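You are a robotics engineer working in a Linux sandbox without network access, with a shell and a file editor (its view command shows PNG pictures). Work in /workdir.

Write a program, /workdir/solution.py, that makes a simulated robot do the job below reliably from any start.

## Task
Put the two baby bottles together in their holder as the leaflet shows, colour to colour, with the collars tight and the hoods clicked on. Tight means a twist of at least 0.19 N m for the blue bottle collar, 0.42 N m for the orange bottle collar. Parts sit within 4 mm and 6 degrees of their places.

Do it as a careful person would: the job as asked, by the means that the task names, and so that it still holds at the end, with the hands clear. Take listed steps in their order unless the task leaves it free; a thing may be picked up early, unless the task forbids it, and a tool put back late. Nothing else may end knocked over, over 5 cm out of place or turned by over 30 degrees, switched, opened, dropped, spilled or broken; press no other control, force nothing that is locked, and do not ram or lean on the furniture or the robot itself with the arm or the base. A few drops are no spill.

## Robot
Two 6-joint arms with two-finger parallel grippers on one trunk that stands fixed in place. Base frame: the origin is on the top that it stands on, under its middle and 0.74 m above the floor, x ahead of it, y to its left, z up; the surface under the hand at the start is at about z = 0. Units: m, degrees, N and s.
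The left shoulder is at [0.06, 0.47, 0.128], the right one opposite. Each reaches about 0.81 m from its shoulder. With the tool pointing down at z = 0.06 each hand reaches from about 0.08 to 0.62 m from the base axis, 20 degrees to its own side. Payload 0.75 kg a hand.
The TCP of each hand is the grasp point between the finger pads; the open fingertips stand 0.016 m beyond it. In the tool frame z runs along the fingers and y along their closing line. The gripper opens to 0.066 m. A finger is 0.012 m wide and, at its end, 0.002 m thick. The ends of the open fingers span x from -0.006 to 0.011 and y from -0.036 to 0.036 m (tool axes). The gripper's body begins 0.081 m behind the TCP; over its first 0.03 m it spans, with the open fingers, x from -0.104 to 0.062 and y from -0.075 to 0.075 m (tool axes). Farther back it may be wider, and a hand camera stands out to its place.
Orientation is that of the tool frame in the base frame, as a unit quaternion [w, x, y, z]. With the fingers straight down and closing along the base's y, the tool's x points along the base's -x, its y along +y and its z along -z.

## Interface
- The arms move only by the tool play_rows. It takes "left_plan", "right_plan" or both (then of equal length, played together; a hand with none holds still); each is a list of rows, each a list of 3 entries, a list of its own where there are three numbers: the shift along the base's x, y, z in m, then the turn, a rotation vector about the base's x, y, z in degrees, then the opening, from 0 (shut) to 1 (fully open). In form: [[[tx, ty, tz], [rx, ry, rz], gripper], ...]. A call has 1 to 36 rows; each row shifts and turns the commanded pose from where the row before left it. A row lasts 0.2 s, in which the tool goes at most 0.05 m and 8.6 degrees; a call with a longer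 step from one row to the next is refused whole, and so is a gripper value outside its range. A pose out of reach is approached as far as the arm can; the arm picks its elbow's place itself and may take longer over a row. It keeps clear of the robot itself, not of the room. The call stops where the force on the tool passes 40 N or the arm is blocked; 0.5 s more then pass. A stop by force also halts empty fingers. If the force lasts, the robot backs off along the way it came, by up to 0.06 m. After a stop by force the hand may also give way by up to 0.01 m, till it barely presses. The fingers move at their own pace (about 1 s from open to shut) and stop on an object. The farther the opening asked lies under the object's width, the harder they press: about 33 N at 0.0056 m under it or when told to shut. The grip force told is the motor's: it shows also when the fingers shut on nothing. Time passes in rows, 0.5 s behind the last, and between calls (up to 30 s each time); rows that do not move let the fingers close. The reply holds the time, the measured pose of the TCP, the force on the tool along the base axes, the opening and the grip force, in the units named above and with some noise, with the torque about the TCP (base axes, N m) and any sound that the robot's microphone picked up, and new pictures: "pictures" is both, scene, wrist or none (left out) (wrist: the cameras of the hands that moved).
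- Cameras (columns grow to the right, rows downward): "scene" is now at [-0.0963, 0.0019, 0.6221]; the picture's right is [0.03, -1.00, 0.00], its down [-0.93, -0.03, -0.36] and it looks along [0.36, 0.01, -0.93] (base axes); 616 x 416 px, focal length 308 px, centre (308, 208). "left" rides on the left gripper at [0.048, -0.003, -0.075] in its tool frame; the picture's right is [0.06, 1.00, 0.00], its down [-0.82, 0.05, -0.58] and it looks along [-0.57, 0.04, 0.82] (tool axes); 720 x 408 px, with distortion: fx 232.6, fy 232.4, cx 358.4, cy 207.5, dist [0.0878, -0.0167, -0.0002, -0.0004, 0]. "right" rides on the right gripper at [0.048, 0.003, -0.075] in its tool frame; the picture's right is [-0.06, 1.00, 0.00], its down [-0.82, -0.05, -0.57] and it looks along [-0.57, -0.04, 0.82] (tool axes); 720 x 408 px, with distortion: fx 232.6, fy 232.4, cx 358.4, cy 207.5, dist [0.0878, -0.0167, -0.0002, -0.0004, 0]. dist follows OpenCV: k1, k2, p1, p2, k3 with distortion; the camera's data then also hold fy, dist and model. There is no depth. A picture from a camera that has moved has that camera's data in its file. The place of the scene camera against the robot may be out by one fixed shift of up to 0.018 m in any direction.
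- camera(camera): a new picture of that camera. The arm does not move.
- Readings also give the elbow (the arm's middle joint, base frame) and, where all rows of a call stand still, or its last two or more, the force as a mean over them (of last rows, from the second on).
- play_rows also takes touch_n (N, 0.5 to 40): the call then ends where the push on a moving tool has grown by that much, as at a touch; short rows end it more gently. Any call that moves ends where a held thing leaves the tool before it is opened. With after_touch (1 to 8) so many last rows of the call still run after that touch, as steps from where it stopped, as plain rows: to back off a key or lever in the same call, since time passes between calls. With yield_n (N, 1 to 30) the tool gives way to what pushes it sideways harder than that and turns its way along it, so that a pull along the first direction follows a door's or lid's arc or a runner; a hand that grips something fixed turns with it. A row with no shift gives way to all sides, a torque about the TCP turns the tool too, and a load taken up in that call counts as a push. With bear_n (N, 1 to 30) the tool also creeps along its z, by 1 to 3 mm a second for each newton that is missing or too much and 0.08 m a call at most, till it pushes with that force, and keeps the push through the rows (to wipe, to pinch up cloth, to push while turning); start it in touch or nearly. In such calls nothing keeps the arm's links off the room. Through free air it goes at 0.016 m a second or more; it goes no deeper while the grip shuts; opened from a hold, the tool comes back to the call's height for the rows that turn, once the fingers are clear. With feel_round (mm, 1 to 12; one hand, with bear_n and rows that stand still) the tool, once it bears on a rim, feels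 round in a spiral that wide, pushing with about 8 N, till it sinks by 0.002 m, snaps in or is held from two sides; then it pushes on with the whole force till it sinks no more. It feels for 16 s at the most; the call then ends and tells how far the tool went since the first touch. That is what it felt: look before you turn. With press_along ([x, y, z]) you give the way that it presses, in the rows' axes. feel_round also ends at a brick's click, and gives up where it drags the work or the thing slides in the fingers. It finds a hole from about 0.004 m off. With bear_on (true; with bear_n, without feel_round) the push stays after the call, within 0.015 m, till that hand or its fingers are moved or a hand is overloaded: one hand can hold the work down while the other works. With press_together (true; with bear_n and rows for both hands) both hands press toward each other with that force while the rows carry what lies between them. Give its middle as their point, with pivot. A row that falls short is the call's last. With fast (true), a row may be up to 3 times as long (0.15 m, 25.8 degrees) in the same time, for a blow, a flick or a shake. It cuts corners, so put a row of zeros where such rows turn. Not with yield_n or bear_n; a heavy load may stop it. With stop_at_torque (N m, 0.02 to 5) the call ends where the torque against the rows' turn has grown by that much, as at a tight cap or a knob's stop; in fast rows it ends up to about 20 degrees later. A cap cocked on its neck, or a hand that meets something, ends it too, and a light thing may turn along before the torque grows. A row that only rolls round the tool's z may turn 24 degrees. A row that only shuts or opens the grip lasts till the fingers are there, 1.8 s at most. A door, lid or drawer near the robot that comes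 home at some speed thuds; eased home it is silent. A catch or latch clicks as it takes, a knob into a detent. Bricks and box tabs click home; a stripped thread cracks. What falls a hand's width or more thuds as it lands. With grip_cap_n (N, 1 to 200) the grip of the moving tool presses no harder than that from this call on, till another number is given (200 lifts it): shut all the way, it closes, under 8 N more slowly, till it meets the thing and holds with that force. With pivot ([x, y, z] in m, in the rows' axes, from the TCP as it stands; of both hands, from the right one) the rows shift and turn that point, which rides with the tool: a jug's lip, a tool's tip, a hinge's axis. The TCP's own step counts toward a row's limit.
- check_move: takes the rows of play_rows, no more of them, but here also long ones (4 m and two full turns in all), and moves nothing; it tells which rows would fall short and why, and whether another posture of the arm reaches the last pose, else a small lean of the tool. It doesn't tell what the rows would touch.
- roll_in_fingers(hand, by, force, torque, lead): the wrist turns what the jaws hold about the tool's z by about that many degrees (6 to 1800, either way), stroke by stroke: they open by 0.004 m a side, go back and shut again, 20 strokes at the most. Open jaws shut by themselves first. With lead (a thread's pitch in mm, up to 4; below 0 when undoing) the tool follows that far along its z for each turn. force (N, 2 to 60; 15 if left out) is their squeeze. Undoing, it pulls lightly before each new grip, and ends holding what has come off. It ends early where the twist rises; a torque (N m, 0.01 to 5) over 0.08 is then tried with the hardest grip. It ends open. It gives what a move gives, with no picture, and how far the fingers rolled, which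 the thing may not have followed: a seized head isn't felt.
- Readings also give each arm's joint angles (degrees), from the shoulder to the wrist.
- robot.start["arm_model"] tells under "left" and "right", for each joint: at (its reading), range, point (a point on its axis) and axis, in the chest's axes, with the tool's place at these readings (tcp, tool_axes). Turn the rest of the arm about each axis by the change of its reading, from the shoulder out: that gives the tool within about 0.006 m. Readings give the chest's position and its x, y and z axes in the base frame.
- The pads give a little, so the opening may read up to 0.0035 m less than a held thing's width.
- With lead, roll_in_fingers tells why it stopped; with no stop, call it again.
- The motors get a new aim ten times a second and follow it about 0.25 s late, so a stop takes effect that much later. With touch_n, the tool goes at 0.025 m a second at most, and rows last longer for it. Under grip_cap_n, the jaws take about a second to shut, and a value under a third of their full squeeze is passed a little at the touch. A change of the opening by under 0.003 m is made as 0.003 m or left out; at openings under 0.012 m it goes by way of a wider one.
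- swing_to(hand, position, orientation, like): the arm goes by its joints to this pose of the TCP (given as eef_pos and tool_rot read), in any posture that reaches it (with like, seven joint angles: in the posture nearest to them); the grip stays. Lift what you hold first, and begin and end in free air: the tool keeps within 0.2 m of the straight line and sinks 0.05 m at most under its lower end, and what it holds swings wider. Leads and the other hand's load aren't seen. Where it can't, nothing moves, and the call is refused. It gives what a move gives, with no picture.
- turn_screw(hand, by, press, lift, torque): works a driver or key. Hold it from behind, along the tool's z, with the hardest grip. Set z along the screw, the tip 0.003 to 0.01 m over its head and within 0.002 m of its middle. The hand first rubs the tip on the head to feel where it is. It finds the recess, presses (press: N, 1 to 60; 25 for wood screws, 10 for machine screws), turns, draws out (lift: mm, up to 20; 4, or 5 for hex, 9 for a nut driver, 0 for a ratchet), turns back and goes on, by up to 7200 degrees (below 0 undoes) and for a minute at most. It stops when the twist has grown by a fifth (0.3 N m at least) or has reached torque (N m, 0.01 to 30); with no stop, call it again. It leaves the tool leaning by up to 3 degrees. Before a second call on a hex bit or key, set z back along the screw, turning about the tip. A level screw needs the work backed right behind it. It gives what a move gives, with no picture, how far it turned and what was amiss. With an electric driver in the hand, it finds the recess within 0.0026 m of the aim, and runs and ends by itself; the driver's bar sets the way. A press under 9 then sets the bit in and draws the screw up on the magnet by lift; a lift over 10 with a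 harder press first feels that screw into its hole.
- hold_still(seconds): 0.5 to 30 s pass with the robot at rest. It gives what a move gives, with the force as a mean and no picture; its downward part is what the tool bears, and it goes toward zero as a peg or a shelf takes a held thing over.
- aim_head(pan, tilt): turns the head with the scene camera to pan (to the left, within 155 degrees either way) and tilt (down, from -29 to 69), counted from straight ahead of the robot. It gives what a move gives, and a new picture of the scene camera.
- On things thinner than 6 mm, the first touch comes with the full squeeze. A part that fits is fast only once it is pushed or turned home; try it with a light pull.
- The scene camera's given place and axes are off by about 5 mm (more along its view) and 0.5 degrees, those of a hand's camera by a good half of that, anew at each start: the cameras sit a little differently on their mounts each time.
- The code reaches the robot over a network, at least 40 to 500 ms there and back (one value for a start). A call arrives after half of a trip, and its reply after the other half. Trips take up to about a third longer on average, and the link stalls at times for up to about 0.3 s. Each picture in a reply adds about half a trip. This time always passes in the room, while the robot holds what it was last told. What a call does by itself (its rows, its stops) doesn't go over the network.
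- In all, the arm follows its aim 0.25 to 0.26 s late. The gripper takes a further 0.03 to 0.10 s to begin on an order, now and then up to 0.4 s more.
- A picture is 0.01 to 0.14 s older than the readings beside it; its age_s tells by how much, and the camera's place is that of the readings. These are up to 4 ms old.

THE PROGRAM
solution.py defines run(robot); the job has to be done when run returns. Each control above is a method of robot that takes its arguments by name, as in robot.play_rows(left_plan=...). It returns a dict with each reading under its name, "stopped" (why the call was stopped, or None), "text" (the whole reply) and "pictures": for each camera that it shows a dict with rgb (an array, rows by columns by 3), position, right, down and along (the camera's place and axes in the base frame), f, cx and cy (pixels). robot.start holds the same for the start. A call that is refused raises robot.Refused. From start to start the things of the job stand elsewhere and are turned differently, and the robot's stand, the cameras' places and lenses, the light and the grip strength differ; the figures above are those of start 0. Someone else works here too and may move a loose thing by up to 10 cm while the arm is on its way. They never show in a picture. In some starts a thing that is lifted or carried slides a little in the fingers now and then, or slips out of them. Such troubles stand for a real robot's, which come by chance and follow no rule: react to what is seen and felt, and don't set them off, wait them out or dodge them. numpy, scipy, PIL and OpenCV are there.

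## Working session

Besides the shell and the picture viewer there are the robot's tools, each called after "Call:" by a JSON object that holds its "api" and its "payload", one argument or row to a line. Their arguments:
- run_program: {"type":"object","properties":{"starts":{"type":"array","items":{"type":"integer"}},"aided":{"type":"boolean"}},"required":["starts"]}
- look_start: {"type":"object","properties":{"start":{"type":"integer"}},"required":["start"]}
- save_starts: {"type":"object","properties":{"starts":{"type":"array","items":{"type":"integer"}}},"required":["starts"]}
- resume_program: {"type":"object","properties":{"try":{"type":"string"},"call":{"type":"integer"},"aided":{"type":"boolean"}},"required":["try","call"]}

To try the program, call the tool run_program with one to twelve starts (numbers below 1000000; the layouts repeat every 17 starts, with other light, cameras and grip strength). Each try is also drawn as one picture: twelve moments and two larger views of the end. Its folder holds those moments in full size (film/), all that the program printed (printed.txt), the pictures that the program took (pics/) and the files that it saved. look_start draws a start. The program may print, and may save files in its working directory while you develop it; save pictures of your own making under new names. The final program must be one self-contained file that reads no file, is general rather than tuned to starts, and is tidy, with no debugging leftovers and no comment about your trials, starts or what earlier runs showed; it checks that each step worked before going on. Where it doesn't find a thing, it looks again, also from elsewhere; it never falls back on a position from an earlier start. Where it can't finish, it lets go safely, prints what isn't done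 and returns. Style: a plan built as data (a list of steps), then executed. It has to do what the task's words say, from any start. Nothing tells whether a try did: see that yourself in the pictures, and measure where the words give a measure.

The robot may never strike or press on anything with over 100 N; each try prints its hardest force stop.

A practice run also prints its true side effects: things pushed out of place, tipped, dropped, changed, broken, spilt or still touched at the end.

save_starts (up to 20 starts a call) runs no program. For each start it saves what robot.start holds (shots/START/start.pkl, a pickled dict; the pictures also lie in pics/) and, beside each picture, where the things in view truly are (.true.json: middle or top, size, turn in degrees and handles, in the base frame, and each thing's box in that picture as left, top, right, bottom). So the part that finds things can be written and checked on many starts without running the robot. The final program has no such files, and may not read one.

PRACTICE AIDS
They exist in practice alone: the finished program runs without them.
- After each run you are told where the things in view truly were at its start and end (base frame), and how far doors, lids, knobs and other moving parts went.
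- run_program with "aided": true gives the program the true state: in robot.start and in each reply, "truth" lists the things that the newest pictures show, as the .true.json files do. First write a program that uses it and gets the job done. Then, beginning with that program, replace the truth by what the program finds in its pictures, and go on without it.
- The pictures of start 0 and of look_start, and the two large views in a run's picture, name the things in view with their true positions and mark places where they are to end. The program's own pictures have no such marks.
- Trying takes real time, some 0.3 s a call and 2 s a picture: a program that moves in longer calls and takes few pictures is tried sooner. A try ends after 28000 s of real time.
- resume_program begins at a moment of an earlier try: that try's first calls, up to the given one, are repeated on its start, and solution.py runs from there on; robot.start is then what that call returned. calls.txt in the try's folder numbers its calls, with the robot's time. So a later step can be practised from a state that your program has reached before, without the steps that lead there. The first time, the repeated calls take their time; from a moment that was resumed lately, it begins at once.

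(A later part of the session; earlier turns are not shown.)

View /workdir/tmp/leaf.png

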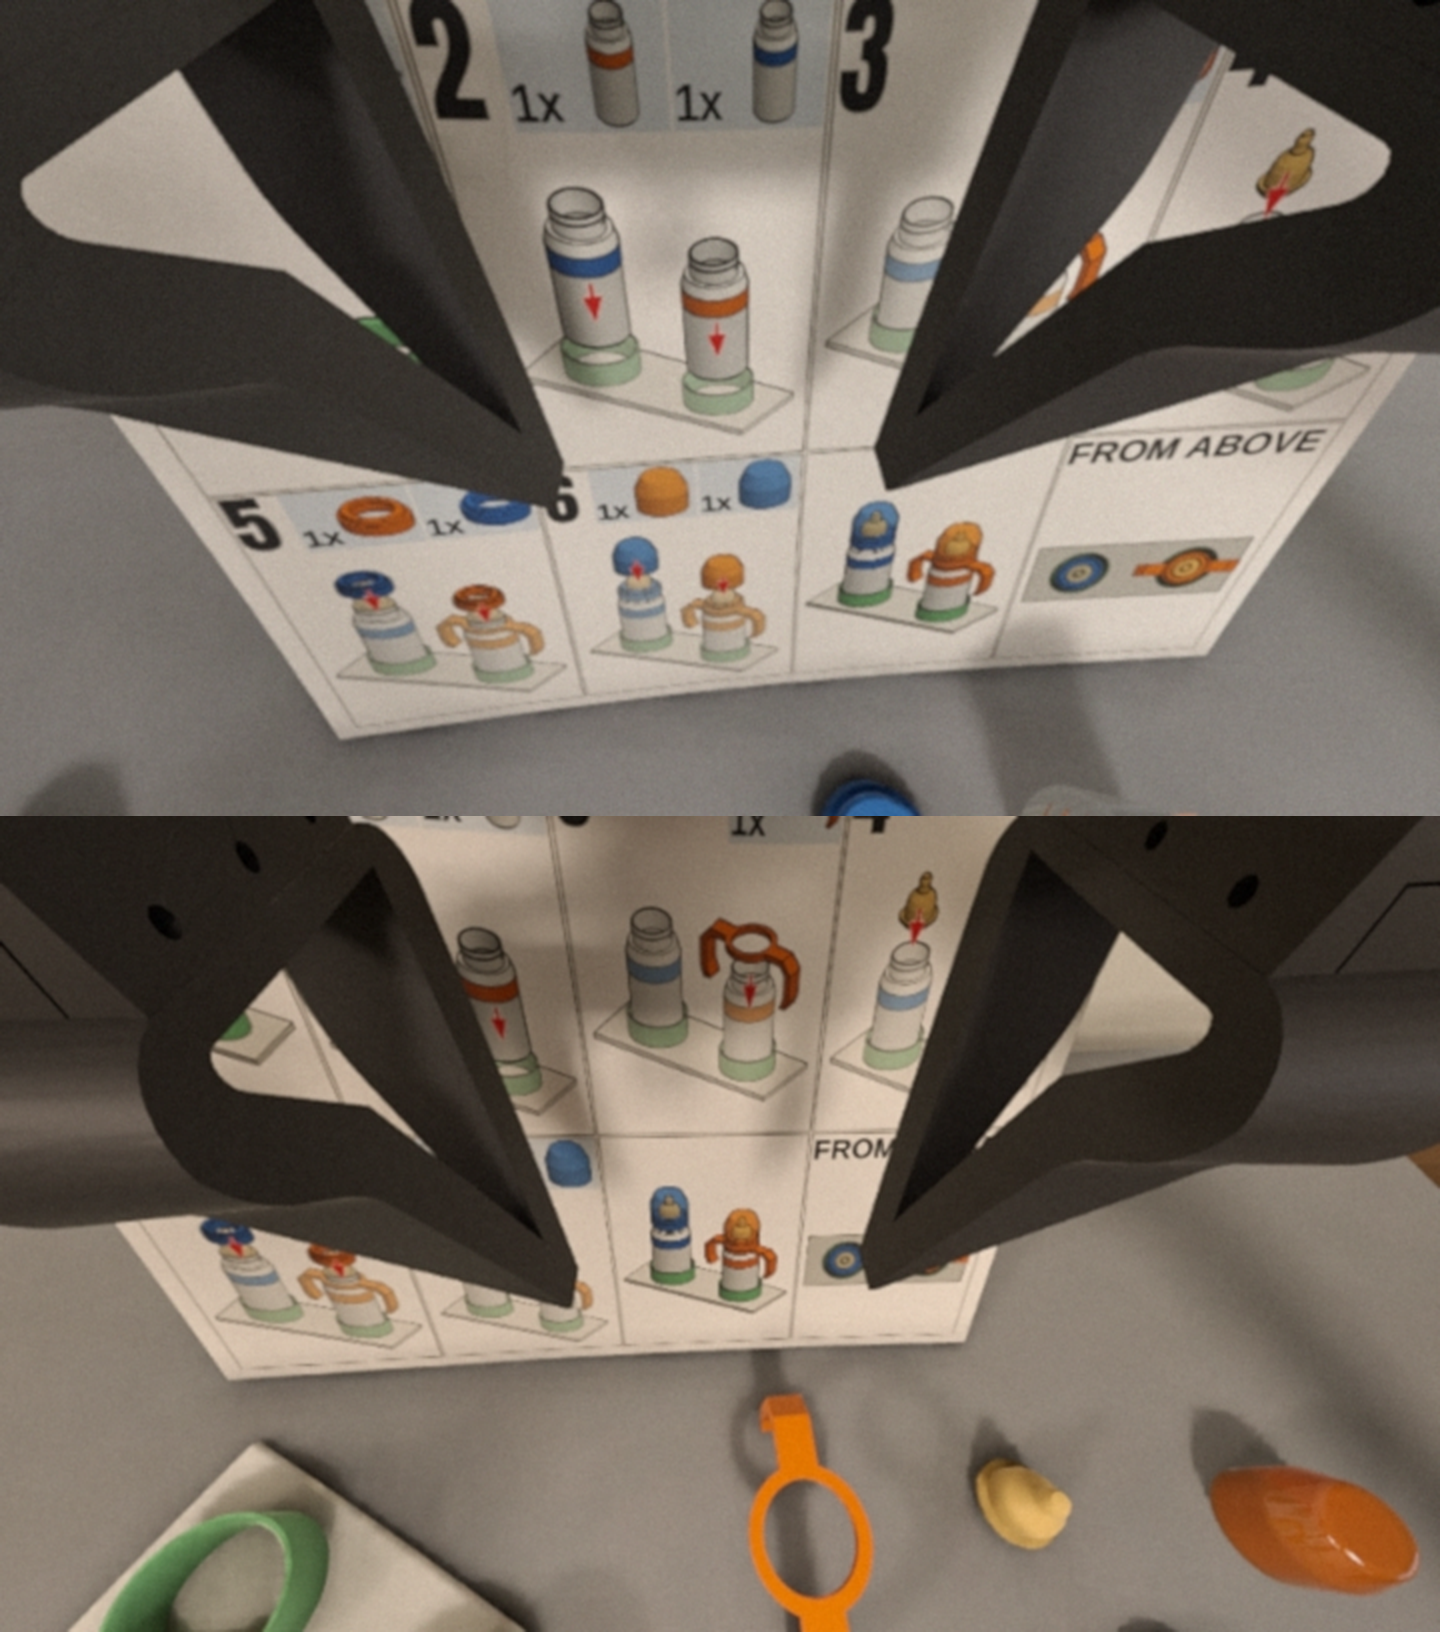

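View /workdir/tmp/leaf2.png

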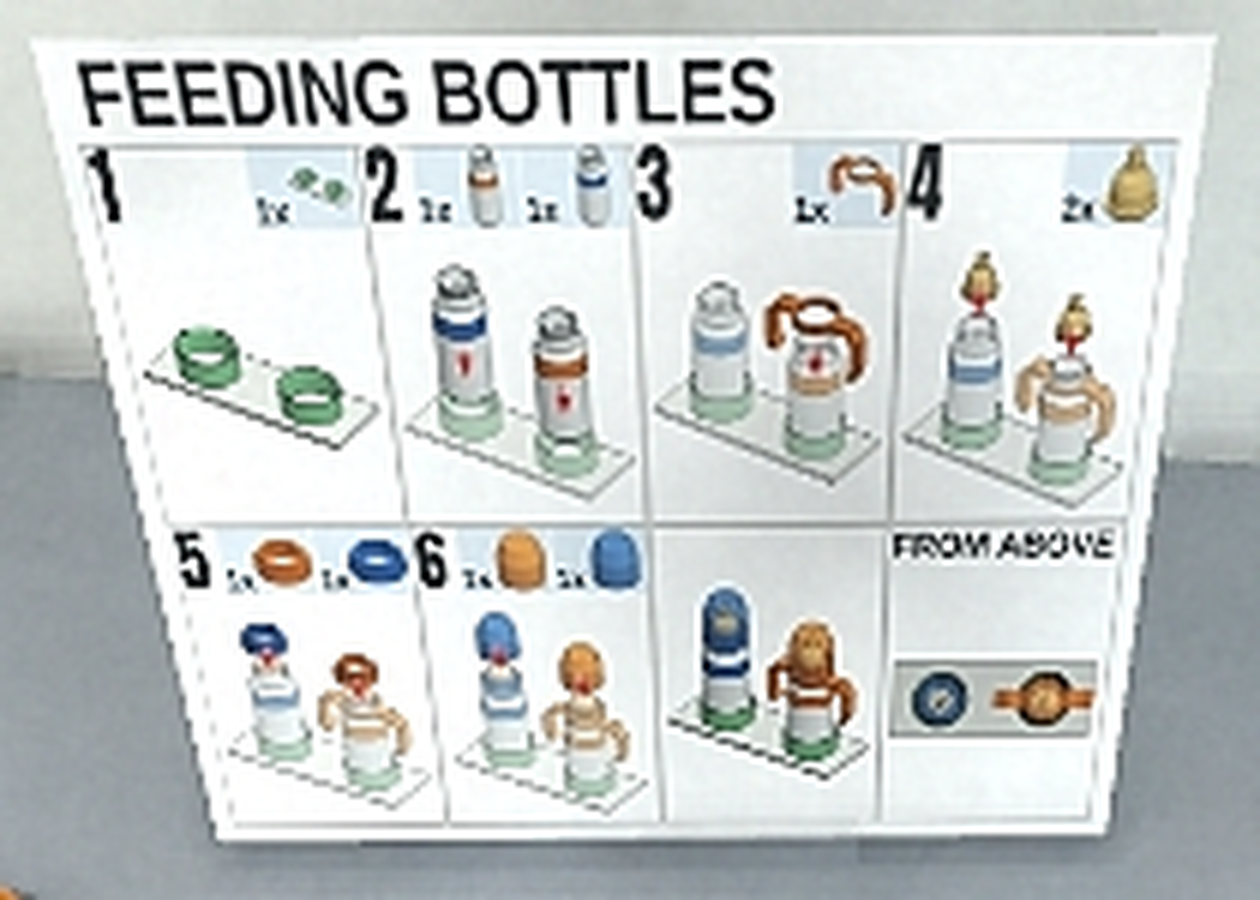

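```bash
mkdir -p /workdir/dev && cd /workdir
cat > dev/exp1.py <<'EOF'
import numpy as np, pickle, os, time
from scipy.spatial.transform import Rotation as Rot
LOG=[]
def q2R(q): return Rot.from_quat([q[1],q[2],q[3],q[0]]).as_matrix()
def down(yaw,pitch=0):
    return Rot.from_euler('z',yaw,degrees=True).as_matrix()@Rot.from_euler('y',pitch,degrees=True).as_matrix()@np.diag([-1.,1,-1])
def run(robot):
    print(os.getcwd(), [m for m in dir(robot) if not m.startswith('_')])
    st=robot.start
    cmd={h:[np.array(st[h+'_eef_pos']),q2R(st[h+'_tool_rot'])] for h in ('left','right')}
    def go(h,p,R,g=1,pic=None,tag=''):
        p=np.array(p,float)
        d=p-cmd[h][0]; rv=Rot.from_matrix(R@cmd[h][1].T).as_rotvec(degrees=True)
        n=int(max(1,np.ceil(np.linalg.norm(d)/0.03),np.ceil(np.linalg.norm(rv)/8)))
        rows=[[list(d/n),list(rv/n),g]]*n+[[[0,0,0],[0,0,0],g]]*2
        kw={h+'_plan':rows}
        if pic: kw['pictures']=pic
        r=robot.play_rows(**kw)
        cmd[h]=[p,R]
        e=np.array(r[h+'_eef_pos'])-p; er=Rot.from_matrix(q2R(r[h+'_tool_rot'])@R.T).as_rotvec(degrees=True)
        print(tag,h,p,'err',np.round(e*1000,1),np.round(er,2),r['stopped'],r[h+'_force'],r[h+'_joint angles'],r['time_s'])
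        LOG.append((tag,h,p,R,r))
        return r
    r=go('right',[0.25,-0.15,0.25],down(0),pic='both')
    print(r['text']); print(r.keys()); print(r.get('truth'))
    for i in range(3): go('right',[0.25,-0.15,0.25],down(0))
    go('right',[0.15,-0.15,0.22],down(45),pic='wrist')
    go('right',[0.135,-0.12,0.16],down(90),pic='wrist')
    go('right',[0.135,-0.11,0.10],down(90),pic='both')
    go('right',[0.135,-0.11,0.06],down(90),pic='wrist')
    go('right',[0.135,-0.11,0.2],down(90),pic='wrist')
    go('right',[0.157,-0.32,0.2],down(90),pic='wrist')
    go('right',[0.157,-0.33,0.10],down(90),pic='wrist')
    go('right',[0.157,-0.33,0.2],down(90))
    go('right',[0.0,-0.25,0.2],down(90),pic='wrist')
    go('right',[0.0,-0.25,0.09],down(90),pic='wrist')
    go('right',[0.014,-0.18,0.09],down(90),pic='wrist')
    go('right',[0.014,-0.2,0.25],down(90))
    go('right',[0.25,-0.4,0.25],down(45))
    go('left',[0.25,0.18,0.25],down(-45),pic='both')
    go('left',[0.247,0.182,0.09],down(-90),pic='wrist')
    go('left',[0.247,0.182,0.2],down(-90),pic='wrist')
    go('left',[0.117,0.16,0.2],down(-90),pic='wrist')
    go('left',[0.117,0.14,0.15],down(-90),pic='both')
    go('left',[0.097,0.241,0.15],down(-90),pic='wrist')
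    go('left',[0.097,0.241,0.075],down(-90),pic='wrist')
    go('left',[0.151,0.319,0.09],down(-90),pic='wrist')
    go('left',[0.151,0.319,0.05],down(-90),pic='wrist')
    go('left',[0.151,0.319,0.2],down(-90),pic='wrist',g=0)
    pickle.dump(LOG,open('log.pkl','wb'))
EOF
cp dev/exp1.py solution.py
```

```text
(no output)
```

Call:
{"api": "run_program", "payload": {
  "starts": [0],
  "aided": true
}}

```text
start 0: the program ran to its end; ended at 55 s after 27 calls; force stops 0; side effects: none; picture: runs/003_start0/film.png
truly, at the start (base frame, m): bottle holder middle [0.133, -0.049, 0.015], turned -91.0 degrees; blue baby bottle middle [0.117, 0.133, 0.058], turned 179.0 degrees; bottle teat middle [0.097, 0.241, 0.021], turned 99.0 degrees; orange baby bottle middle [0.24, -0.238, 0.058], turned 61.0 degrees; bottle teat middle [0.014, -0.147, 0.021], turned 0.0 degrees; orange handle ring middle [0.157, -0.336, 0.025], turned -180.0 degrees; blue bottle collar middle [0.245, -0.15, 0.009], turned -111.0 degrees; blue bottle hood middle [0.247, 0.182, 0.022], turned 15.0 degrees; orange bottle collar middle [0.151, 0.319, 0.009], turned -113.0 degrees; orange bottle hood middle [-0.003, -0.253, 0.022], turned 128.0 degrees; leaflet middle [0.405, -0.119, 0.133], turned -88.0 degrees; mug middle [0.48, 0.47, 0.048], turned -50.0 degrees
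truly, at the end (base frame, m): bottle holder middle [0.133, -0.049, 0.015], turned -91.0 degrees; blue baby bottle middle [0.117, 0.133, 0.058], turned 179.0 degrees; bottle teat middle [0.097, 0.241, 0.021], turned 99.0 degrees; orange baby bottle middle [0.24, -0.238, 0.058], turned 61.0 degrees; bottle teat middle [0.014, -0.147, 0.021], turned 0.0 degrees; orange handle ring middle [0.157, -0.336, 0.025], turned -180.0 degrees; blue bottle collar middle [0.245, -0.15, 0.009], turned -111.0 degrees; blue bottle hood middle [0.247, 0.182, 0.022], turned 15.0 degrees; orange bottle collar middle [0.151, 0.319, 0.009], turned -113.0 degrees; orange bottle hood middle [-0.003, -0.253, 0.022], turned 128.0 degrees; leaflet middle [0.405, -0.119, 0.133], turned -88.0 degrees; mug middle [0.48, 0.47, 0.048], turned -50.0 degrees
86.0, -12.3] 16.4
 right [ 0.157 -0.32   0.2  ] err [-0.8  0.5  8.2] [ 0.41  1.05 -0.16] None [3.9, 6.3, 3.1] [56.2, -34.5, 0.0, 124.7, 1.0, 90.0, -33.7] 19.1
 right [ 0.157 -0.33   0.1  ] err [-1.2 -0.1 10.6] [0.57 0.89 0.  ] None [0.4, 1.1, 6.8] [54.4, -32.7, 0.0, 142.7, 1.1, 70.1, -36.0] 21.1
 right [ 0.157 -0.33   0.2  ] err [-2.2 -3.5  4.4] [-0.16  1.46 -0.16] None [0.2, 0.5, -6.2] [53.9, -36.4, 0.0, 126.5, 1.1, 91.0, -36.0] 23.1
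 right [ 0.   -0.25  0.2 ] err [-0.6 -3.9  4.5] [-0.24  0.73 -0.16] None [2.5, -6.5, -5.3] [104.9, -25.4, 0.0, 119.3, 0.8, 86.2, 14.9] 25.4
 right [ 0.   -0.25  0.09] err [-0.3 -3.5  8.3] [ 0.73  0.89 -0.16] None [-0.2, 0.9, 4.5] [105.0, -20.2, 0.0, 136.3, 0.8, 63.0, 14.7] 27.4
 right [ 0.014 -0.18   0.09 ] err [-0.5 -6.9  5.4] [ 0.    0.65 -0.16] None [0.2, -8.6, -1.3] [98.9, -7.4, 0.0, 124.8, 0.8, 62.6, 8.5] 29.2
 right [ 0.014 -0.2    0.25 ] err [-0.7 -1.6  1.6] [-0.81  0.65 -0.16] None [0.8, 0.8, -7.0] [99.3, -15.8, 0.0, 102.3, 0.8, 94.2, 9.4] 31.5
 right [ 0.25 -0.4   0.25] err [-4.9 -2.1  5.4] [0.81 1.33 0.07] None [-6.0, -1.0, -5.9] [18.9, -29.7, 0.0, 112.7, 1.2, 98.1, -26.1] 34.8
 left [0.25 0.18 0.25] err [ 0.6 -3.7 -1.2] [0.16 0.68 0.08] None [6.0, -9.1, 2.4] [56.7, -1.3, 0.0, 87.6, 0.6, 94.2, 11.8] 37.1
 left [0.247 0.182 0.09 ] err [-1.4 -0.1  6.2] [-0.41  0.89 -0.  ] None [0.0, -1.4, 5.3] [56.7, 2.5, 0.0, 113.0, 1.0, 64.6, -33.8] 39.6
 left [0.247 0.182 0.2  ] err [-1.9  0.6 -5.3] [ 0.81  1.78 -0.16] None [0.7, -1.4, -6.0] [56.6, -1.9, 0.0, 98.7, 1.0, 84.9, -33.8] 41.5
 left [0.117 0.16  0.2  ] err [-0.4 -1.8 -2.5] [ 0.57  1.22 -0.  ] None [2.3, -10.3, 3.3] [79.1, -7.1, 0.0, 103.9, 1.0, 84.0, -11.1] 43.7
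 left [0.117 0.14  0.15 ] err [0.2 0.9 3.6] [-0.41  0.89 -0.  ] None [0.0, -0.1, 4.2] [79.6, -3.1, 0.0, 108.0, 1.0, 74.8, -10.7] 45.2
 left [0.097 0.241 0.15 ] err [-0.1 -1.2  1.3] [-0.16  0.97 -0.  ] None [1.1, -9.3, 0.5] [80.0, -21.8, 0.0, 126.9, 1.0, 75.1, -10.2] 47.3
 left [0.097 0.241 0.075] err [-0.4 -0.5  7. ] [-0.65  0.81 -0.  ] None [-0.2, -1.1, 5.3] [80.1, -16.6, 0.0, 136.8, 1.1, 59.4, -10.4] 49.0
 left [0.151 0.319 0.09 ] err [-0.3 -0.7  4.2] [-0.24  0.89 -0.  ] None [3.1, -7.1, -0.8] [58.1, -29.3, 0.0, 143.9, 1.0, 65.7, -32.4] 51.0
 left [0.151 0.319 0.05 ] err [0.6 0.4 6.1] [-0.65  0.81 -0.  ] None [-0.5, -0.3, 5.4] [57.6, -24.7, 0.0, 149.1, 1.1, 55.6, -33.1] 52.6
 left [0.151 0.319 0.2  ] err [-1.1  1.6  1.3] [ 0.24  1.38 -0.  ] None [0.4, 0.3, -5.5] [57.7, -34.8, 0.0, 126.2, 1.1, 89.5, -32.4] 55.0
```

```bash
cd /workdir && ls -R runs/003_start0 | head -80; head -c 5000 runs/003_start0/printed.txt; cat runs/003_start0/calls.txt | cut -c1-200 | head -5
```

```text
runs/003_start0:
calls.txt
film
film.png
log.pkl
pics
printed.txt
solution.py

runs/003_start0/film:
00_0s.png
01_2s.png
02_8s.png
03_12s.png
04_19s.png
05_25s.png
06_32s.png
07_37s.png
08_44s.png
09_45s.png
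10_51s.png
11_55s.png

runs/003_start0/pics:
000_left.json
000_left.png
000_right.json
000_right.png
000_scene.json
000_scene.png
001_right.json
001_right.png
001_scene.json
001_scene.png
005_right.json
005_right.png
007_right.json
007_right.png
008_right.json
008_right.png
008_scene.json
008_scene.png
009_right.json
009_right.png
010_right.json
010_right.png
011_right.json
011_right.png
013_right.json
013_right.png
015_right.json
015_right.png
017_right.json
017_right.png
018_right.json
018_right.png
022_left.json
022_left.png
022_scene.json
022_scene.png
023_left.json
023_left.png
024_left.json
024_left.png
025_left.json
025_left.png
027_left.json
027_left.png
027_scene.json
027_scene.png
028_left.json
028_left.png
029_left.json
029_left.png
030_left.json
030_left.png
032_left.json
032_left.png
033_left.json
033_left.png
/workdir/runs/003_start0 ['Refused', 'start']
 right [ 0.25 -0.15  0.25] err [1.8 1.4 0.2] [-0.11  0.11  0.  ] None [8.3, 11.3, 4.8] [59.1, 3.2, 0.0, 82.0, 0.1, 95.1, 59.1] 2.0
time_s: 2.0
left_eef_pos: [0.3539, 0.2208, 0.2344]
left_tool_rot: [-0.005, 0.003, 1.0, 0.005]
left_force: [3.0, -1.9, 3.0]
left_mean force: [2.81, -2.18, 2.51]
left_ft_torque: [0.04, 0.23, -0.04]
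left_opening: 0.0659
left_grip_force: 0.0
left_joint angles: [40.3, 5.6, 0.0, 81.9, 0.0, 93.3, 40.0]
left_elbow: [0.1271, 0.413, 0.4209]
right_eef_pos: [0.2518, -0.1486, 0.2502]
right_tool_rot: [-0.001, 0.0, 1.0, -0.001]
right_force: [8.3, 11.3, 4.8]
right_mean force: [6.71, 10.94, 4.97]
right_ft_torque: [0.02, 0.06, 0.04]
right_opening: 0.0659
right_grip_force: 0.0
right_joint angles: [59.1, 3.2, 0.0, 82.0, 0.1, 95.1, 59.1]
right_elbow: [0.0989, -0.4049, 0.4241]
right joints allow a turn about the tool's z of: [110.0, -230.0]
chest position: [-0.0002, -0.0001, 0.1278]
chest axes: [[1.0, 0.0, 0.0], [0.0, 1.0, 0.0], [0.0, 0.0, 1.0]]
head pan, tilt: [1.7, 68.8]
dict_keys(['stopped', 'text', 'time_s', 'left_eef_pos', 'left_tool_rot', 'left_force', 'left_mean force', 'left_ft_torque', 'left_opening', 'left_grip_force', 'left_joint angles', 'left_elbow', 'right_eef_pos', 'right_tool_rot', 'right_force', 'right_mean force', 'right_ft_torque', 'right_opening', 'right_grip_force', 'right_joint angles', 'right_elbow', "right joints allow a turn about the tool's z of", 'chest position', 'chest axes', 'head pan, tilt', 'truth', 'pictures'])
[{'name': 'bottle holder', 'centre': [0.133, -0.049, 0.015], 'size': [0.23, 0.085, 0.03], 'yaw': -91.0, 'tilt': 0, 'foot_top_z': [0.0, 0.03]}, {'name': 'blue baby bottle', 'centre': [0.117, 0.133, 0.058], 'size': [0.054, 0.054, 0.115], 'yaw': 179.0, 'tilt': 0, 'foot_top_z': [0.0, 0.115]}, {'name': 'bottle teat', 'centre': [0.097, 0.241, 0.021], 'size': [0.038, 0.038, 0.041], 'yaw': 99.0, 'tilt': 0, 'foot_top_z': [0.0, 0.041]}, {'name': 'orange baby bottle', 'centre': [0.24, -0.238, 0.058], 'size': [0.054, 0.054, 0.115], 'yaw': 61.0, 'tilt': 0, 'foot_top_z': [0.0, 0.115]}, {'name': 'bottle teat', 'centre': [0.014, -0.147, 0.021], 'size': [0.038,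 0.038, 0.041], 'yaw': 0.0, 'tilt': 0, 'foot_top_z': [0.0, 0.041]}, {'name': 'orange handle ring', 'centre': [0.157, -0.336, 0.025], 'size': [0.114, 0.052, 0.05], 'yaw': -180.0, 'tilt': 0, 'foot_top_z': [0.0, 0.05]}, {'name': 'blue bottle collar', 'centre': [0.245, -0.15, 0.009], 'size': [0.05, 0.05, 0.017], 'yaw': -111.0, 'tilt': 0, 'foot_top_z': [0.0, 0.017]}, {'name': 'blue bottle hood', 'centre': [0.247, 0.182, 0.022], 'size': [0.05, 0.05, 0.044], 'yaw': 15.0, 'tilt': 0, 'foot_top_z': [0.0, 0.044]}, {'name': 'orange bottle collar', 'centre': [0.151, 0.319, 0.009], 'size': [0.05, 0.05, 0.017], 'yaw': -113.0, 'tilt': 0, 'foot_top_z': [0.0, 0.017]}, {'name': 'orange bottle hood', 'centre': [-0.003, -0.253, 0.022], 'size': [0.05, 0.05, 0.044], 'yaw': 128.0, 'tilt': 0, 'foot_top_z': [0.0, 0.044]}, {'name': 'leaflet', 'centre': [0.405, -0.119, 0.133], 'size': [0.42, 0.193, 0.265], 'yaw': -88.0, 'tilt': 0, 'foot_top_z': [0.0, 0.265]}, {'name': 'mug', 'centre': [0.48, 0.47, 0.048], 'size': [0.116, 0.078, 0.095], 'yaw': -50.0, 'tilt': 0, 'foot_top_z': [0.0, 0.095], 'handles': [[0.515, 0.429, 0.056]]}]
 right [ 0.25 -0.15  0.25] err [1.7 1.2 0.1] [-0.11  0.11  0.  ] None [7.0, 11.3, 5.0] [59.1, 3.1, 0.0, 82.0, 0.1, 95.1, 59.1] 3.5
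 right [ 0.25 -0.15  0.25] err [1.6 1.1 0.1] [-0.23  0.11  0.  ] None [5.9, 10.2, 4.6] [59.1, 3.1, 0.0, 82.0, 0.1, 95.1, 59.1] 4.8
 right [ 0.25 -0.15  0.25] err [1.5 0.9 0.1] [-0.23  0.11  0.  ] None [6.7, 9.5, 3.9] [59.1, 3.1, 0.0, 82.1, 0.1, 95.1, 59.1] 6.1
 right [ 0.15 -0.15  0.22] err [1.2 1.8 3.3] [-0.11  0.57 -0.59] None [2.7, 11.2, 3.8] [73.8, -4.5, 0.0, 96.2, 0.6, 88.6, 29.3] 8.3
 right [ 0.135 -0.12   0.16 ] err [ 0.1 -0.7  6.9] [ 0.24  0.89 -0.32] None [-0.3, -1.7, 2.7] [77.3, 0.7, 0.0, 101.0, 0.9, 78.3, -12.5] 10.7
 right [ 0.135 -0.11   0.1  ] err [ 0.4 -0.2  9.1] [ 0.41  0.73 -0.16] None [1.5, 2.3, 4.5] [77.6, 5.6, 0.0, 106.4, 1.0, 67.9, -12.6] 12.5
 right [ 0.135 -0.11   0.06 ] err [ 0.4 -0.7  8.9] [ 0.41  0.89 -0.32] None [0.5, 2.2, 5.5] [77.6, 8.8, 0.0, 110.5, 1.0, 60.5, -12.6] 14.1
 right [ 0.135 -0.11   0.2  ] err [-1.3 -1.2 -3. ] [-1.13  1.3   0.  ] None [-0.3, 0.1, -6.2] [77.8, 2.5, 0.0, 93.0, 1.1, 86.0, -12.3] 16.4
 right [ 0.157 -0.32   0.2  ] err [-0.8  0.5  8.2] [ 0.41  1.05 -0.16] None [3.9, 6.3, 3.1] [56.2, -34.5, 0.0, 124.7, 1.0, 90.0, -33.7] 19.1
 right [ 0.157 -0.33   0.1  ] err [-1.2 -0.1 10.6] [0.57 0.89 0.  ] None [0.4, 1.1, 6.8] [54.4, -32.7, 0.0, 142.7, 1.1, 70.1, -36.0] 21.1
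 right [ 0.157 -0.33   0.2  ] err [-2.2 -3.5  4.4] [-0.16  1.46 -0.16] None [0.2, 0.5, -6.2] [53.9, -36.4, 0.0, 126.5, 1.1, 91.0, -36.0] 23.1
 right [ 0.   -0.25  0.2 ] err [-0.6 -3.9  4.5] [-0.24  0.73 -0.16] None [2.5, -6.5, -5.3] [104.9, -25.4, 0.0, 119.3, 0.8, 86.2, 14.9] 25.4
 right [ 0.   -0.25  0.09] err [-0.3 -3.5  8.3] [ 0.73  0.89 -0.16] N1 2.0 s play_rows
2 3.5 s play_rows
3 4.8 s play_rows
4 6.1 s play_rows
5 8.3 s play_rows
```

View /workdir/runs/003_start0/film.png

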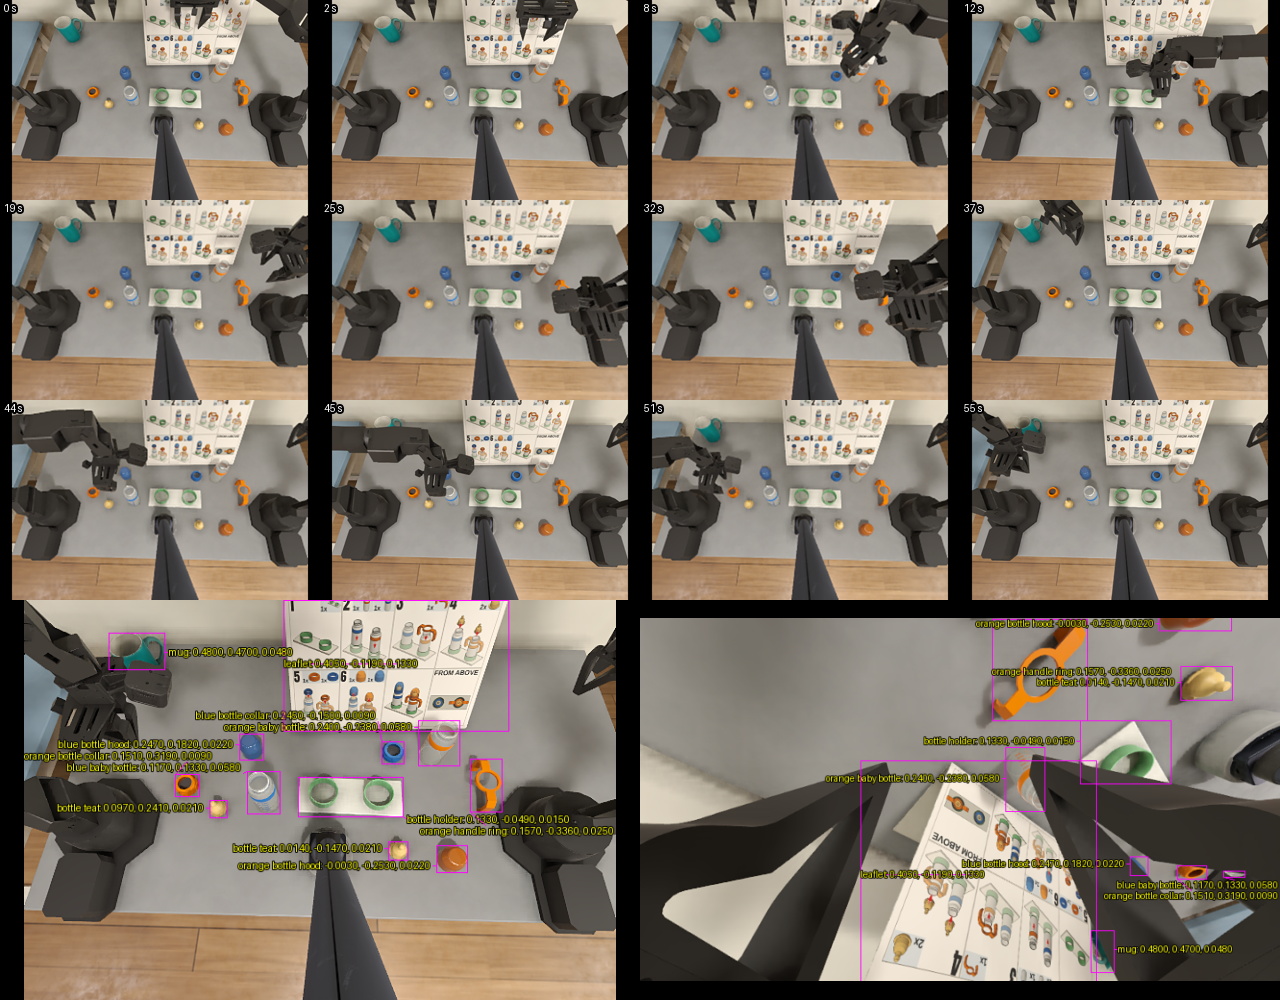

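```bash
cd /workdir && cat > dev/mont.py <<'EOF'
import sys
from PIL import Image, ImageDraw
def mont(files,out,cols=2,scale=1,crop=None):
    ims=[]
    for f in files:
        im=Image.open(f).convert('RGB')
        if crop: im=im.crop(crop)
        if scale!=1: im=im.resize((int(im.width*scale),int(im.height*scale)),Image.LANCZOS)
        ImageDraw.Draw(im).text((3,3),'/'.join(f.split('/')[-3:]),fill=(255,255,0))
        ims.append(im)
    w=max(i.width for i in ims);h=max(i.height for i in ims)
    M=Image.new('RGB',(w*min(cols,len(ims)),h*((len(ims)+cols-1)//cols)))
    for k,i in enumerate(ims): M.paste(i,((k%cols)*w,(k//cols)*h))
    M.save(out)
if __name__=='__main__':
    import argparse
    a=argparse.ArgumentParser();a.add_argument('files',nargs='+');a.add_argument('-o',default='tmp/m.png');a.add_argument('-c',type=int,default=2);a.add_argument('-s',type=float,default=1);a.add_argument('-k',default=None)
    a=a.parse_args()
    mont(a.files,a.o,a.c,a.s,tuple(map(int,a.k.split(','))) if a.k else None)
EOF
P=runs/003_start0/pics; python3 dev/mont.py $P/007_right.png $P/008_right.png $P/009_right.png $P/013_right.png $P/017_right.png $P/027_left.png $P/029_left.png $P/032_left.png
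```

```text
(no output)
```

View /workdir/tmp/m.png

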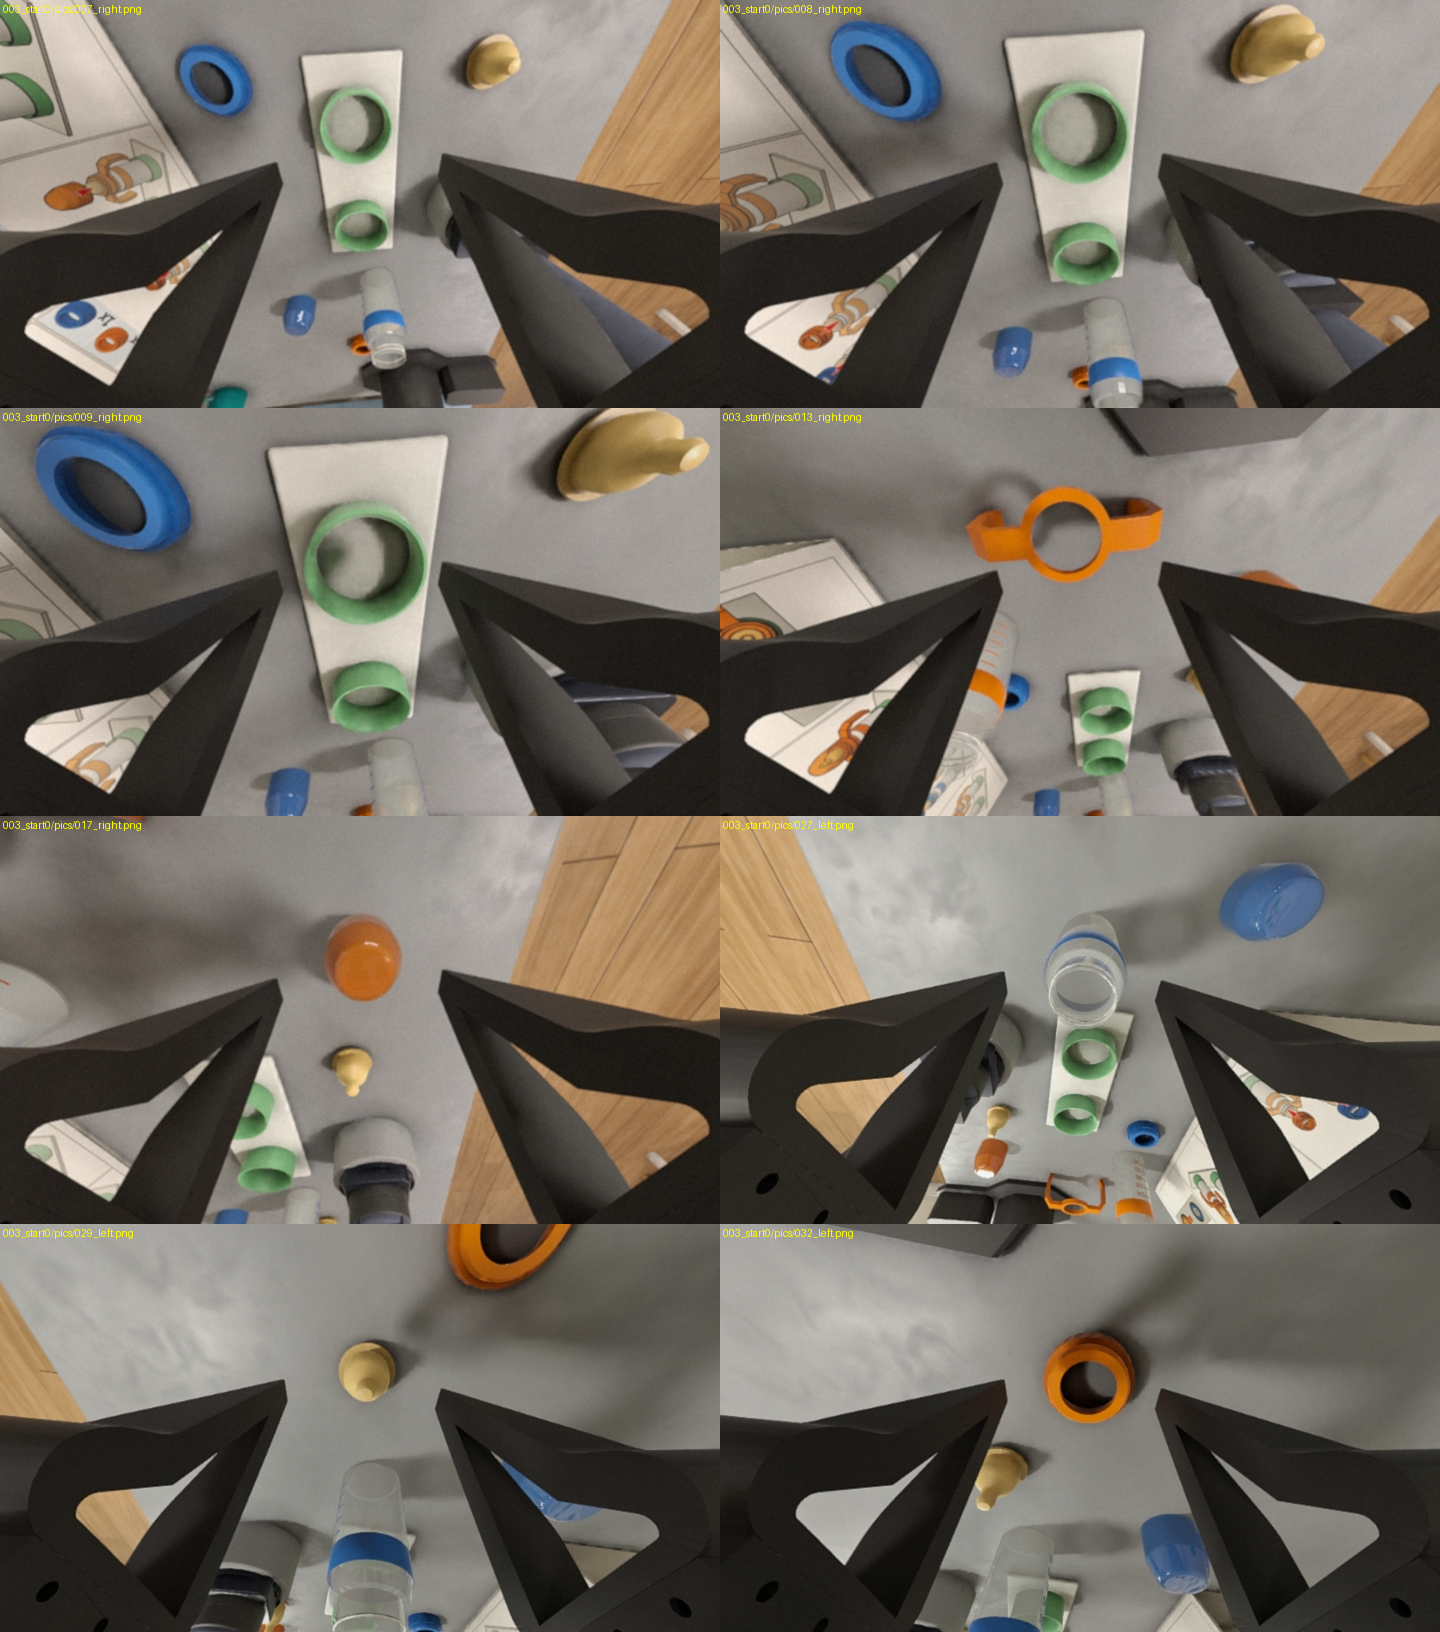

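```bash
cd /workdir && python3 -c "
from PIL import Image
P='runs/003_start0/pics/'
L=[('029_left',(290,220,470,408)),('027_left',(280,70,460,250)),('032_left',(230,200,350,320)),('032_left',(400,270,520,390)),('009_right',(20,0,200,180)),('009_right',(540,0,720,180)),('009_right',(280,70,460,250)),('013_right',(235,30,455,250)),('032_left',(310,90,430,210))]
M=Image.new('RGB',(1350,1350))
for k,(f,b) in enumerate(L):
    M.paste(Image.open(P+f+'.png').crop(b).resize((450,450),Image.BICUBIC),((k%3)*450,(k//3)*450))
M.save('tmp/m.png')"
```

```text
(no output)
```

View /workdir/tmp/m.png

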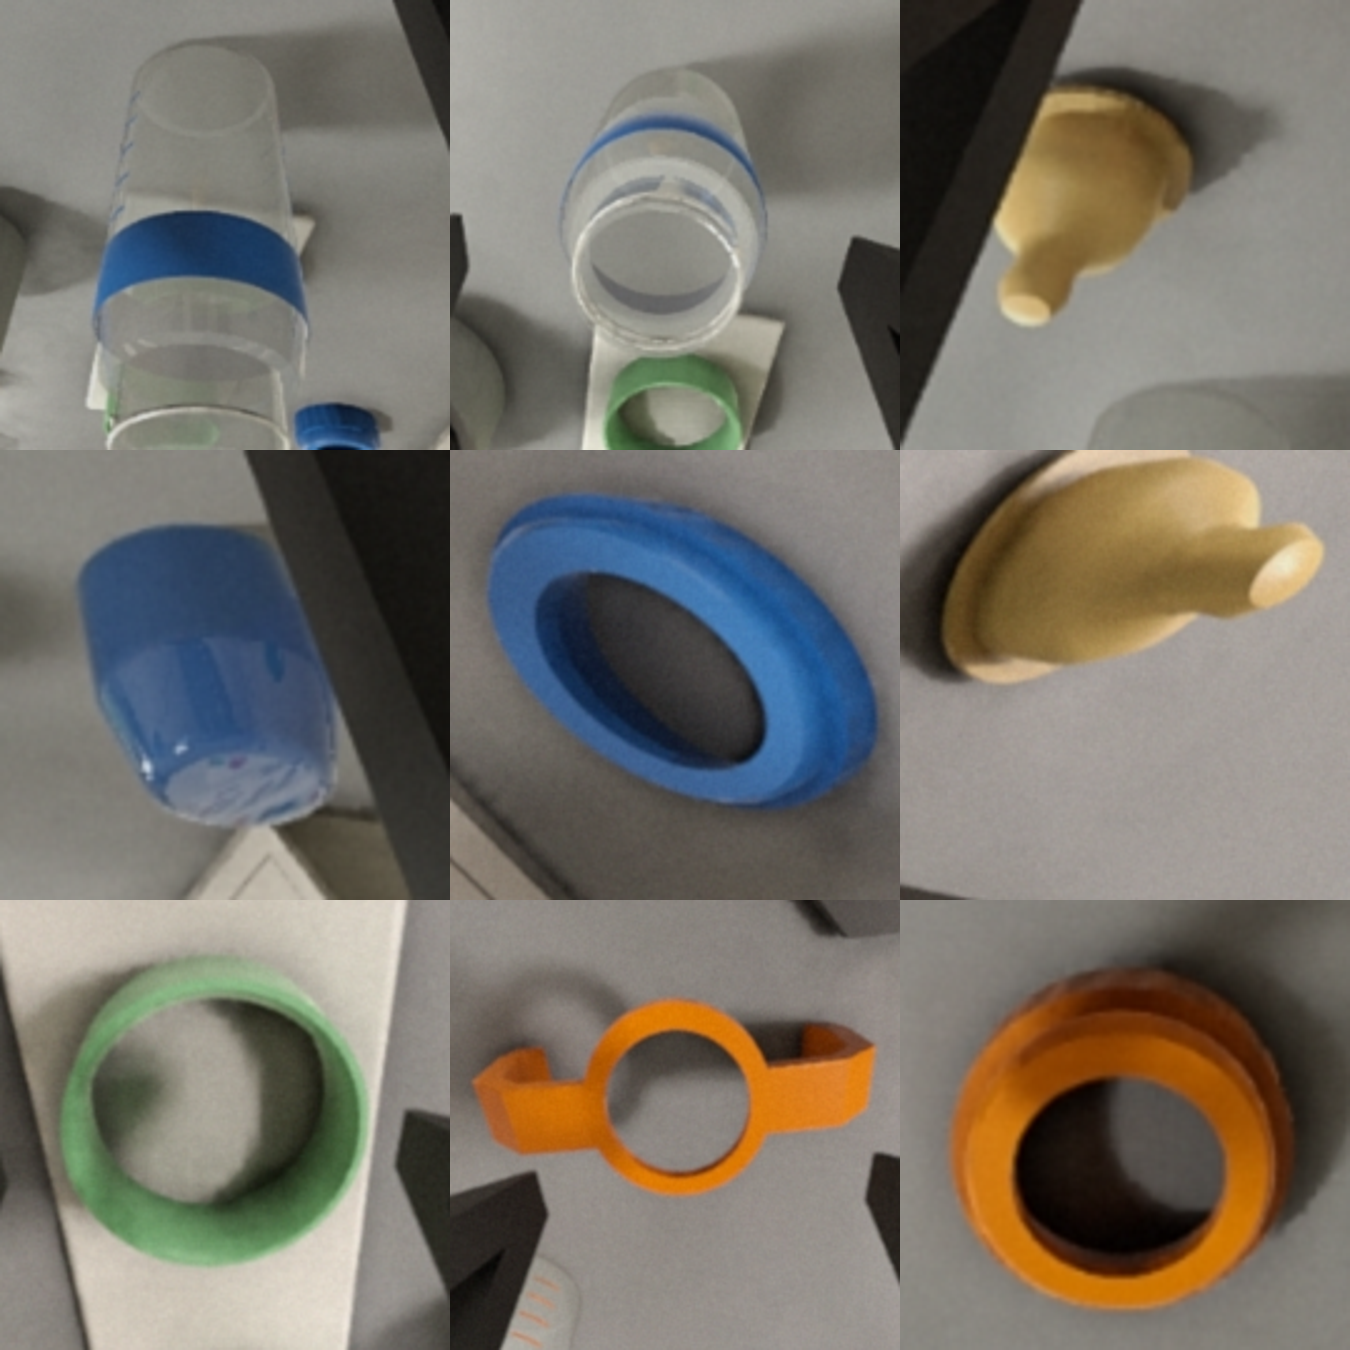

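```bash
cd /workdir && cat > dev/colors.py <<'EOF'
import pickle,json,numpy as np,cv2
# colour statistics of the parts in the scene pictures (white-balanced on the table)
for i in range(17):
    d=pickle.load(open(f'shots/{i}/start.pkl','rb')); p=d['pictures']['scene']
    T=json.load(open(f'shots/{i}/pics/000_scene.true.json'))['things']
    rgb=p['rgb'].astype(np.float32)
    R=np.array([p['right'],p['down'],p['along']])
    g=np.array([[x,y,0] for x in np.arange(0.05,0.33,0.01) for y in np.arange(-.33,.33,.01)])
    q=(g-p['position'])@R.T; uv=(q[:,:2]/q[:,2:]*p['f']+[p['cx'],p['cy']]).astype(int)
    med=np.median(rgb[uv[:,1],uv[:,0]],0)
    wb=rgb/med*med.mean()/255
    hsv=cv2.cvtColor(wb.astype(np.float32),cv2.COLOR_RGB2HSV)
    s=f'{i} {med} '
    for t in T:
        if t['name'] in('leaflet','mug'): continue
        l,tp,r,b=t['box']; h=hsv[tp:b,l:r].reshape(-1,3); h=h[(h[:,1]>0.2)&(h[:,2]>0.2)]
        if len(h): s+='%s %d %.2f|'%(t['name'][0]+t['name'].split()[-1][:3],np.median(h[:,0]),np.median(h[:,1]))
    if i%2==0 or i==1: print(s)
EOF
python3 dev/colors.py; python3 -c "
import pickle
L=pickle.load(open('/workdir/runs/003_start0/log.pkl','rb'))
print(L[0][4]['pictures']['right'].keys())
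import numpy as np
np.set_printoptions(linewidth=200)
im=L[-2][4]['pictures']['left']['rgb']
print(im[158,318:348].T)
print(im[160,275:292].T)
im=L[7][4]['pictures']['right']['rgb']
print(im[155,283:325].T)
"
```

```text
0 [132. 128. 121.] bhol 121 0.26|bbot 215 0.36|btea 40 0.42|obot 23 0.43|btea 40 0.41|orin 27 0.73|bcol 215 0.59|bhoo 217 0.53|ocol 28 0.81|ohoo 24 0.69|
1 [151. 137. 120.] bhol 130 0.27|bbot 219 0.30|btea 40 0.43|obot 25 0.35|btea 41 0.41|orin 27 0.67|bcol 217 0.68|bhoo 216 0.51|ocol 27 0.80|ohoo 24 0.69|
2 [149. 147. 140.] bhol 123 0.26|bbot 216 0.33|btea 40 0.42|obot 22 0.38|btea 39 0.42|orin 27 0.71|bcol 212 0.66|bhoo 217 0.51|ocol 26 0.78|ohoo 24 0.71|
4 [119. 127. 131.] bhol 125 0.27|bbot 215 0.49|btea 39 0.42|obot 21 0.39|btea 36 0.47|orin 29 0.64|bcol 215 0.60|bhoo 216 0.53|ocol 24 0.74|ohoo 24 0.68|
6 [129. 120. 111.] bhol 121 0.27|bbot 216 0.52|btea 40 0.44|obot 22 0.43|btea 39 0.44|orin 22 0.65|bcol 216 0.66|bhoo 218 0.54|ocol 25 0.77|ohoo 23 0.69|
8 [158. 167. 173.] bhol 129 0.29|bbot 212 0.55|btea 39 0.41|obot 24 0.36|btea 39 0.42|orin 28 0.66|bcol 210 0.66|bhoo 215 0.56|ocol 27 0.75|ohoo 24 0.68|
10 [132. 128. 121.] bhol 122 0.26|bbot 216 0.42|btea 40 0.42|obot 22 0.36|btea 39 0.43|orin 24 0.62|bcol 214 0.68|bhoo 216 0.54|ocol 26 0.73|ohoo 23 0.69|
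12 [137. 144. 144.] bhol 125 0.28|bbot 215 0.42|btea 40 0.43|obot 25 0.52|btea 40 0.42|orin 26 0.64|bcol 213 0.63|bhoo 216 0.53|ocol 26 0.72|ohoo 24 0.71|
14 [116. 120. 120.] bhol 124 0.28|bbot 212 0.55|btea 38 0.29|obot 25 0.42|btea 38 0.46|orin 25 0.68|bcol 212 0.66|bhoo 216 0.53|ocol 27 0.79|ohoo 22 0.71|
16 [147. 137. 123.] bhol 121 0.29|bbot 218 0.34|btea 40 0.43|obot 23 0.43|btea 40 0.42|orin 28 0.71|bcol 215 0.67|bhoo 218 0.54|ocol 28 0.81|ohoo 24 0.74|
dict_keys(['position', 'right', 'down', 'along', 'f', 'cx', 'cy', 'fy', 'dist', 'model', 'age_s', 'rgb'])
[[132 128 128 131 138 155 171 178 183 194 200 202 207 207 209 210 210 211 209 209 207 192 119  45  14  11  13  16  15  17]
 [127 122 123 122 117 113 104  99 102 113 119 119 122 120 121 122 123 123 121 122 124 121  68  15   1   5   7  10   9  11]
 [121 117 117 114 102  82  54  34  31  39  38  28  23  18  19  19  18  17  15  16  23  37  12   0   0   1   4   6   5   7]]
[[ 41  40  41  41  42  45  47  46  41  54 109 150 152 149 149 148 148]
 [ 35  32  31  30  29  30  32  31  28  44 103 146 149 146 147 147 146]
 [ 29  25  24  24  23  23  24  23  21  38  96 140 144 141 141 139 140]]
[[ 75  74  73  70  65  61  59  59  53  47  65  99 125 130 125 123 119 112 110 101  96  99 105 101  99 101 100 101 104 108 106 104 108  97  77  57  57  55  56  58  61  63]
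 [ 70  70  69  66  62  57  55  55  48  42  59  93 117 123 117 116 113 109 106 100 102 116 133 139 142 144 143 142 144 144 138 133 131 116  89  63  60  60  61  62  64  69]
 [ 63  63  61  60  55  51  48  49  43  37  51  81 101 107 104 101  97  93  91  84  81  87  95  94  93  96  96  96  99 100  96  94  95  86  67  47  45  46  46  48  50  51]]
```

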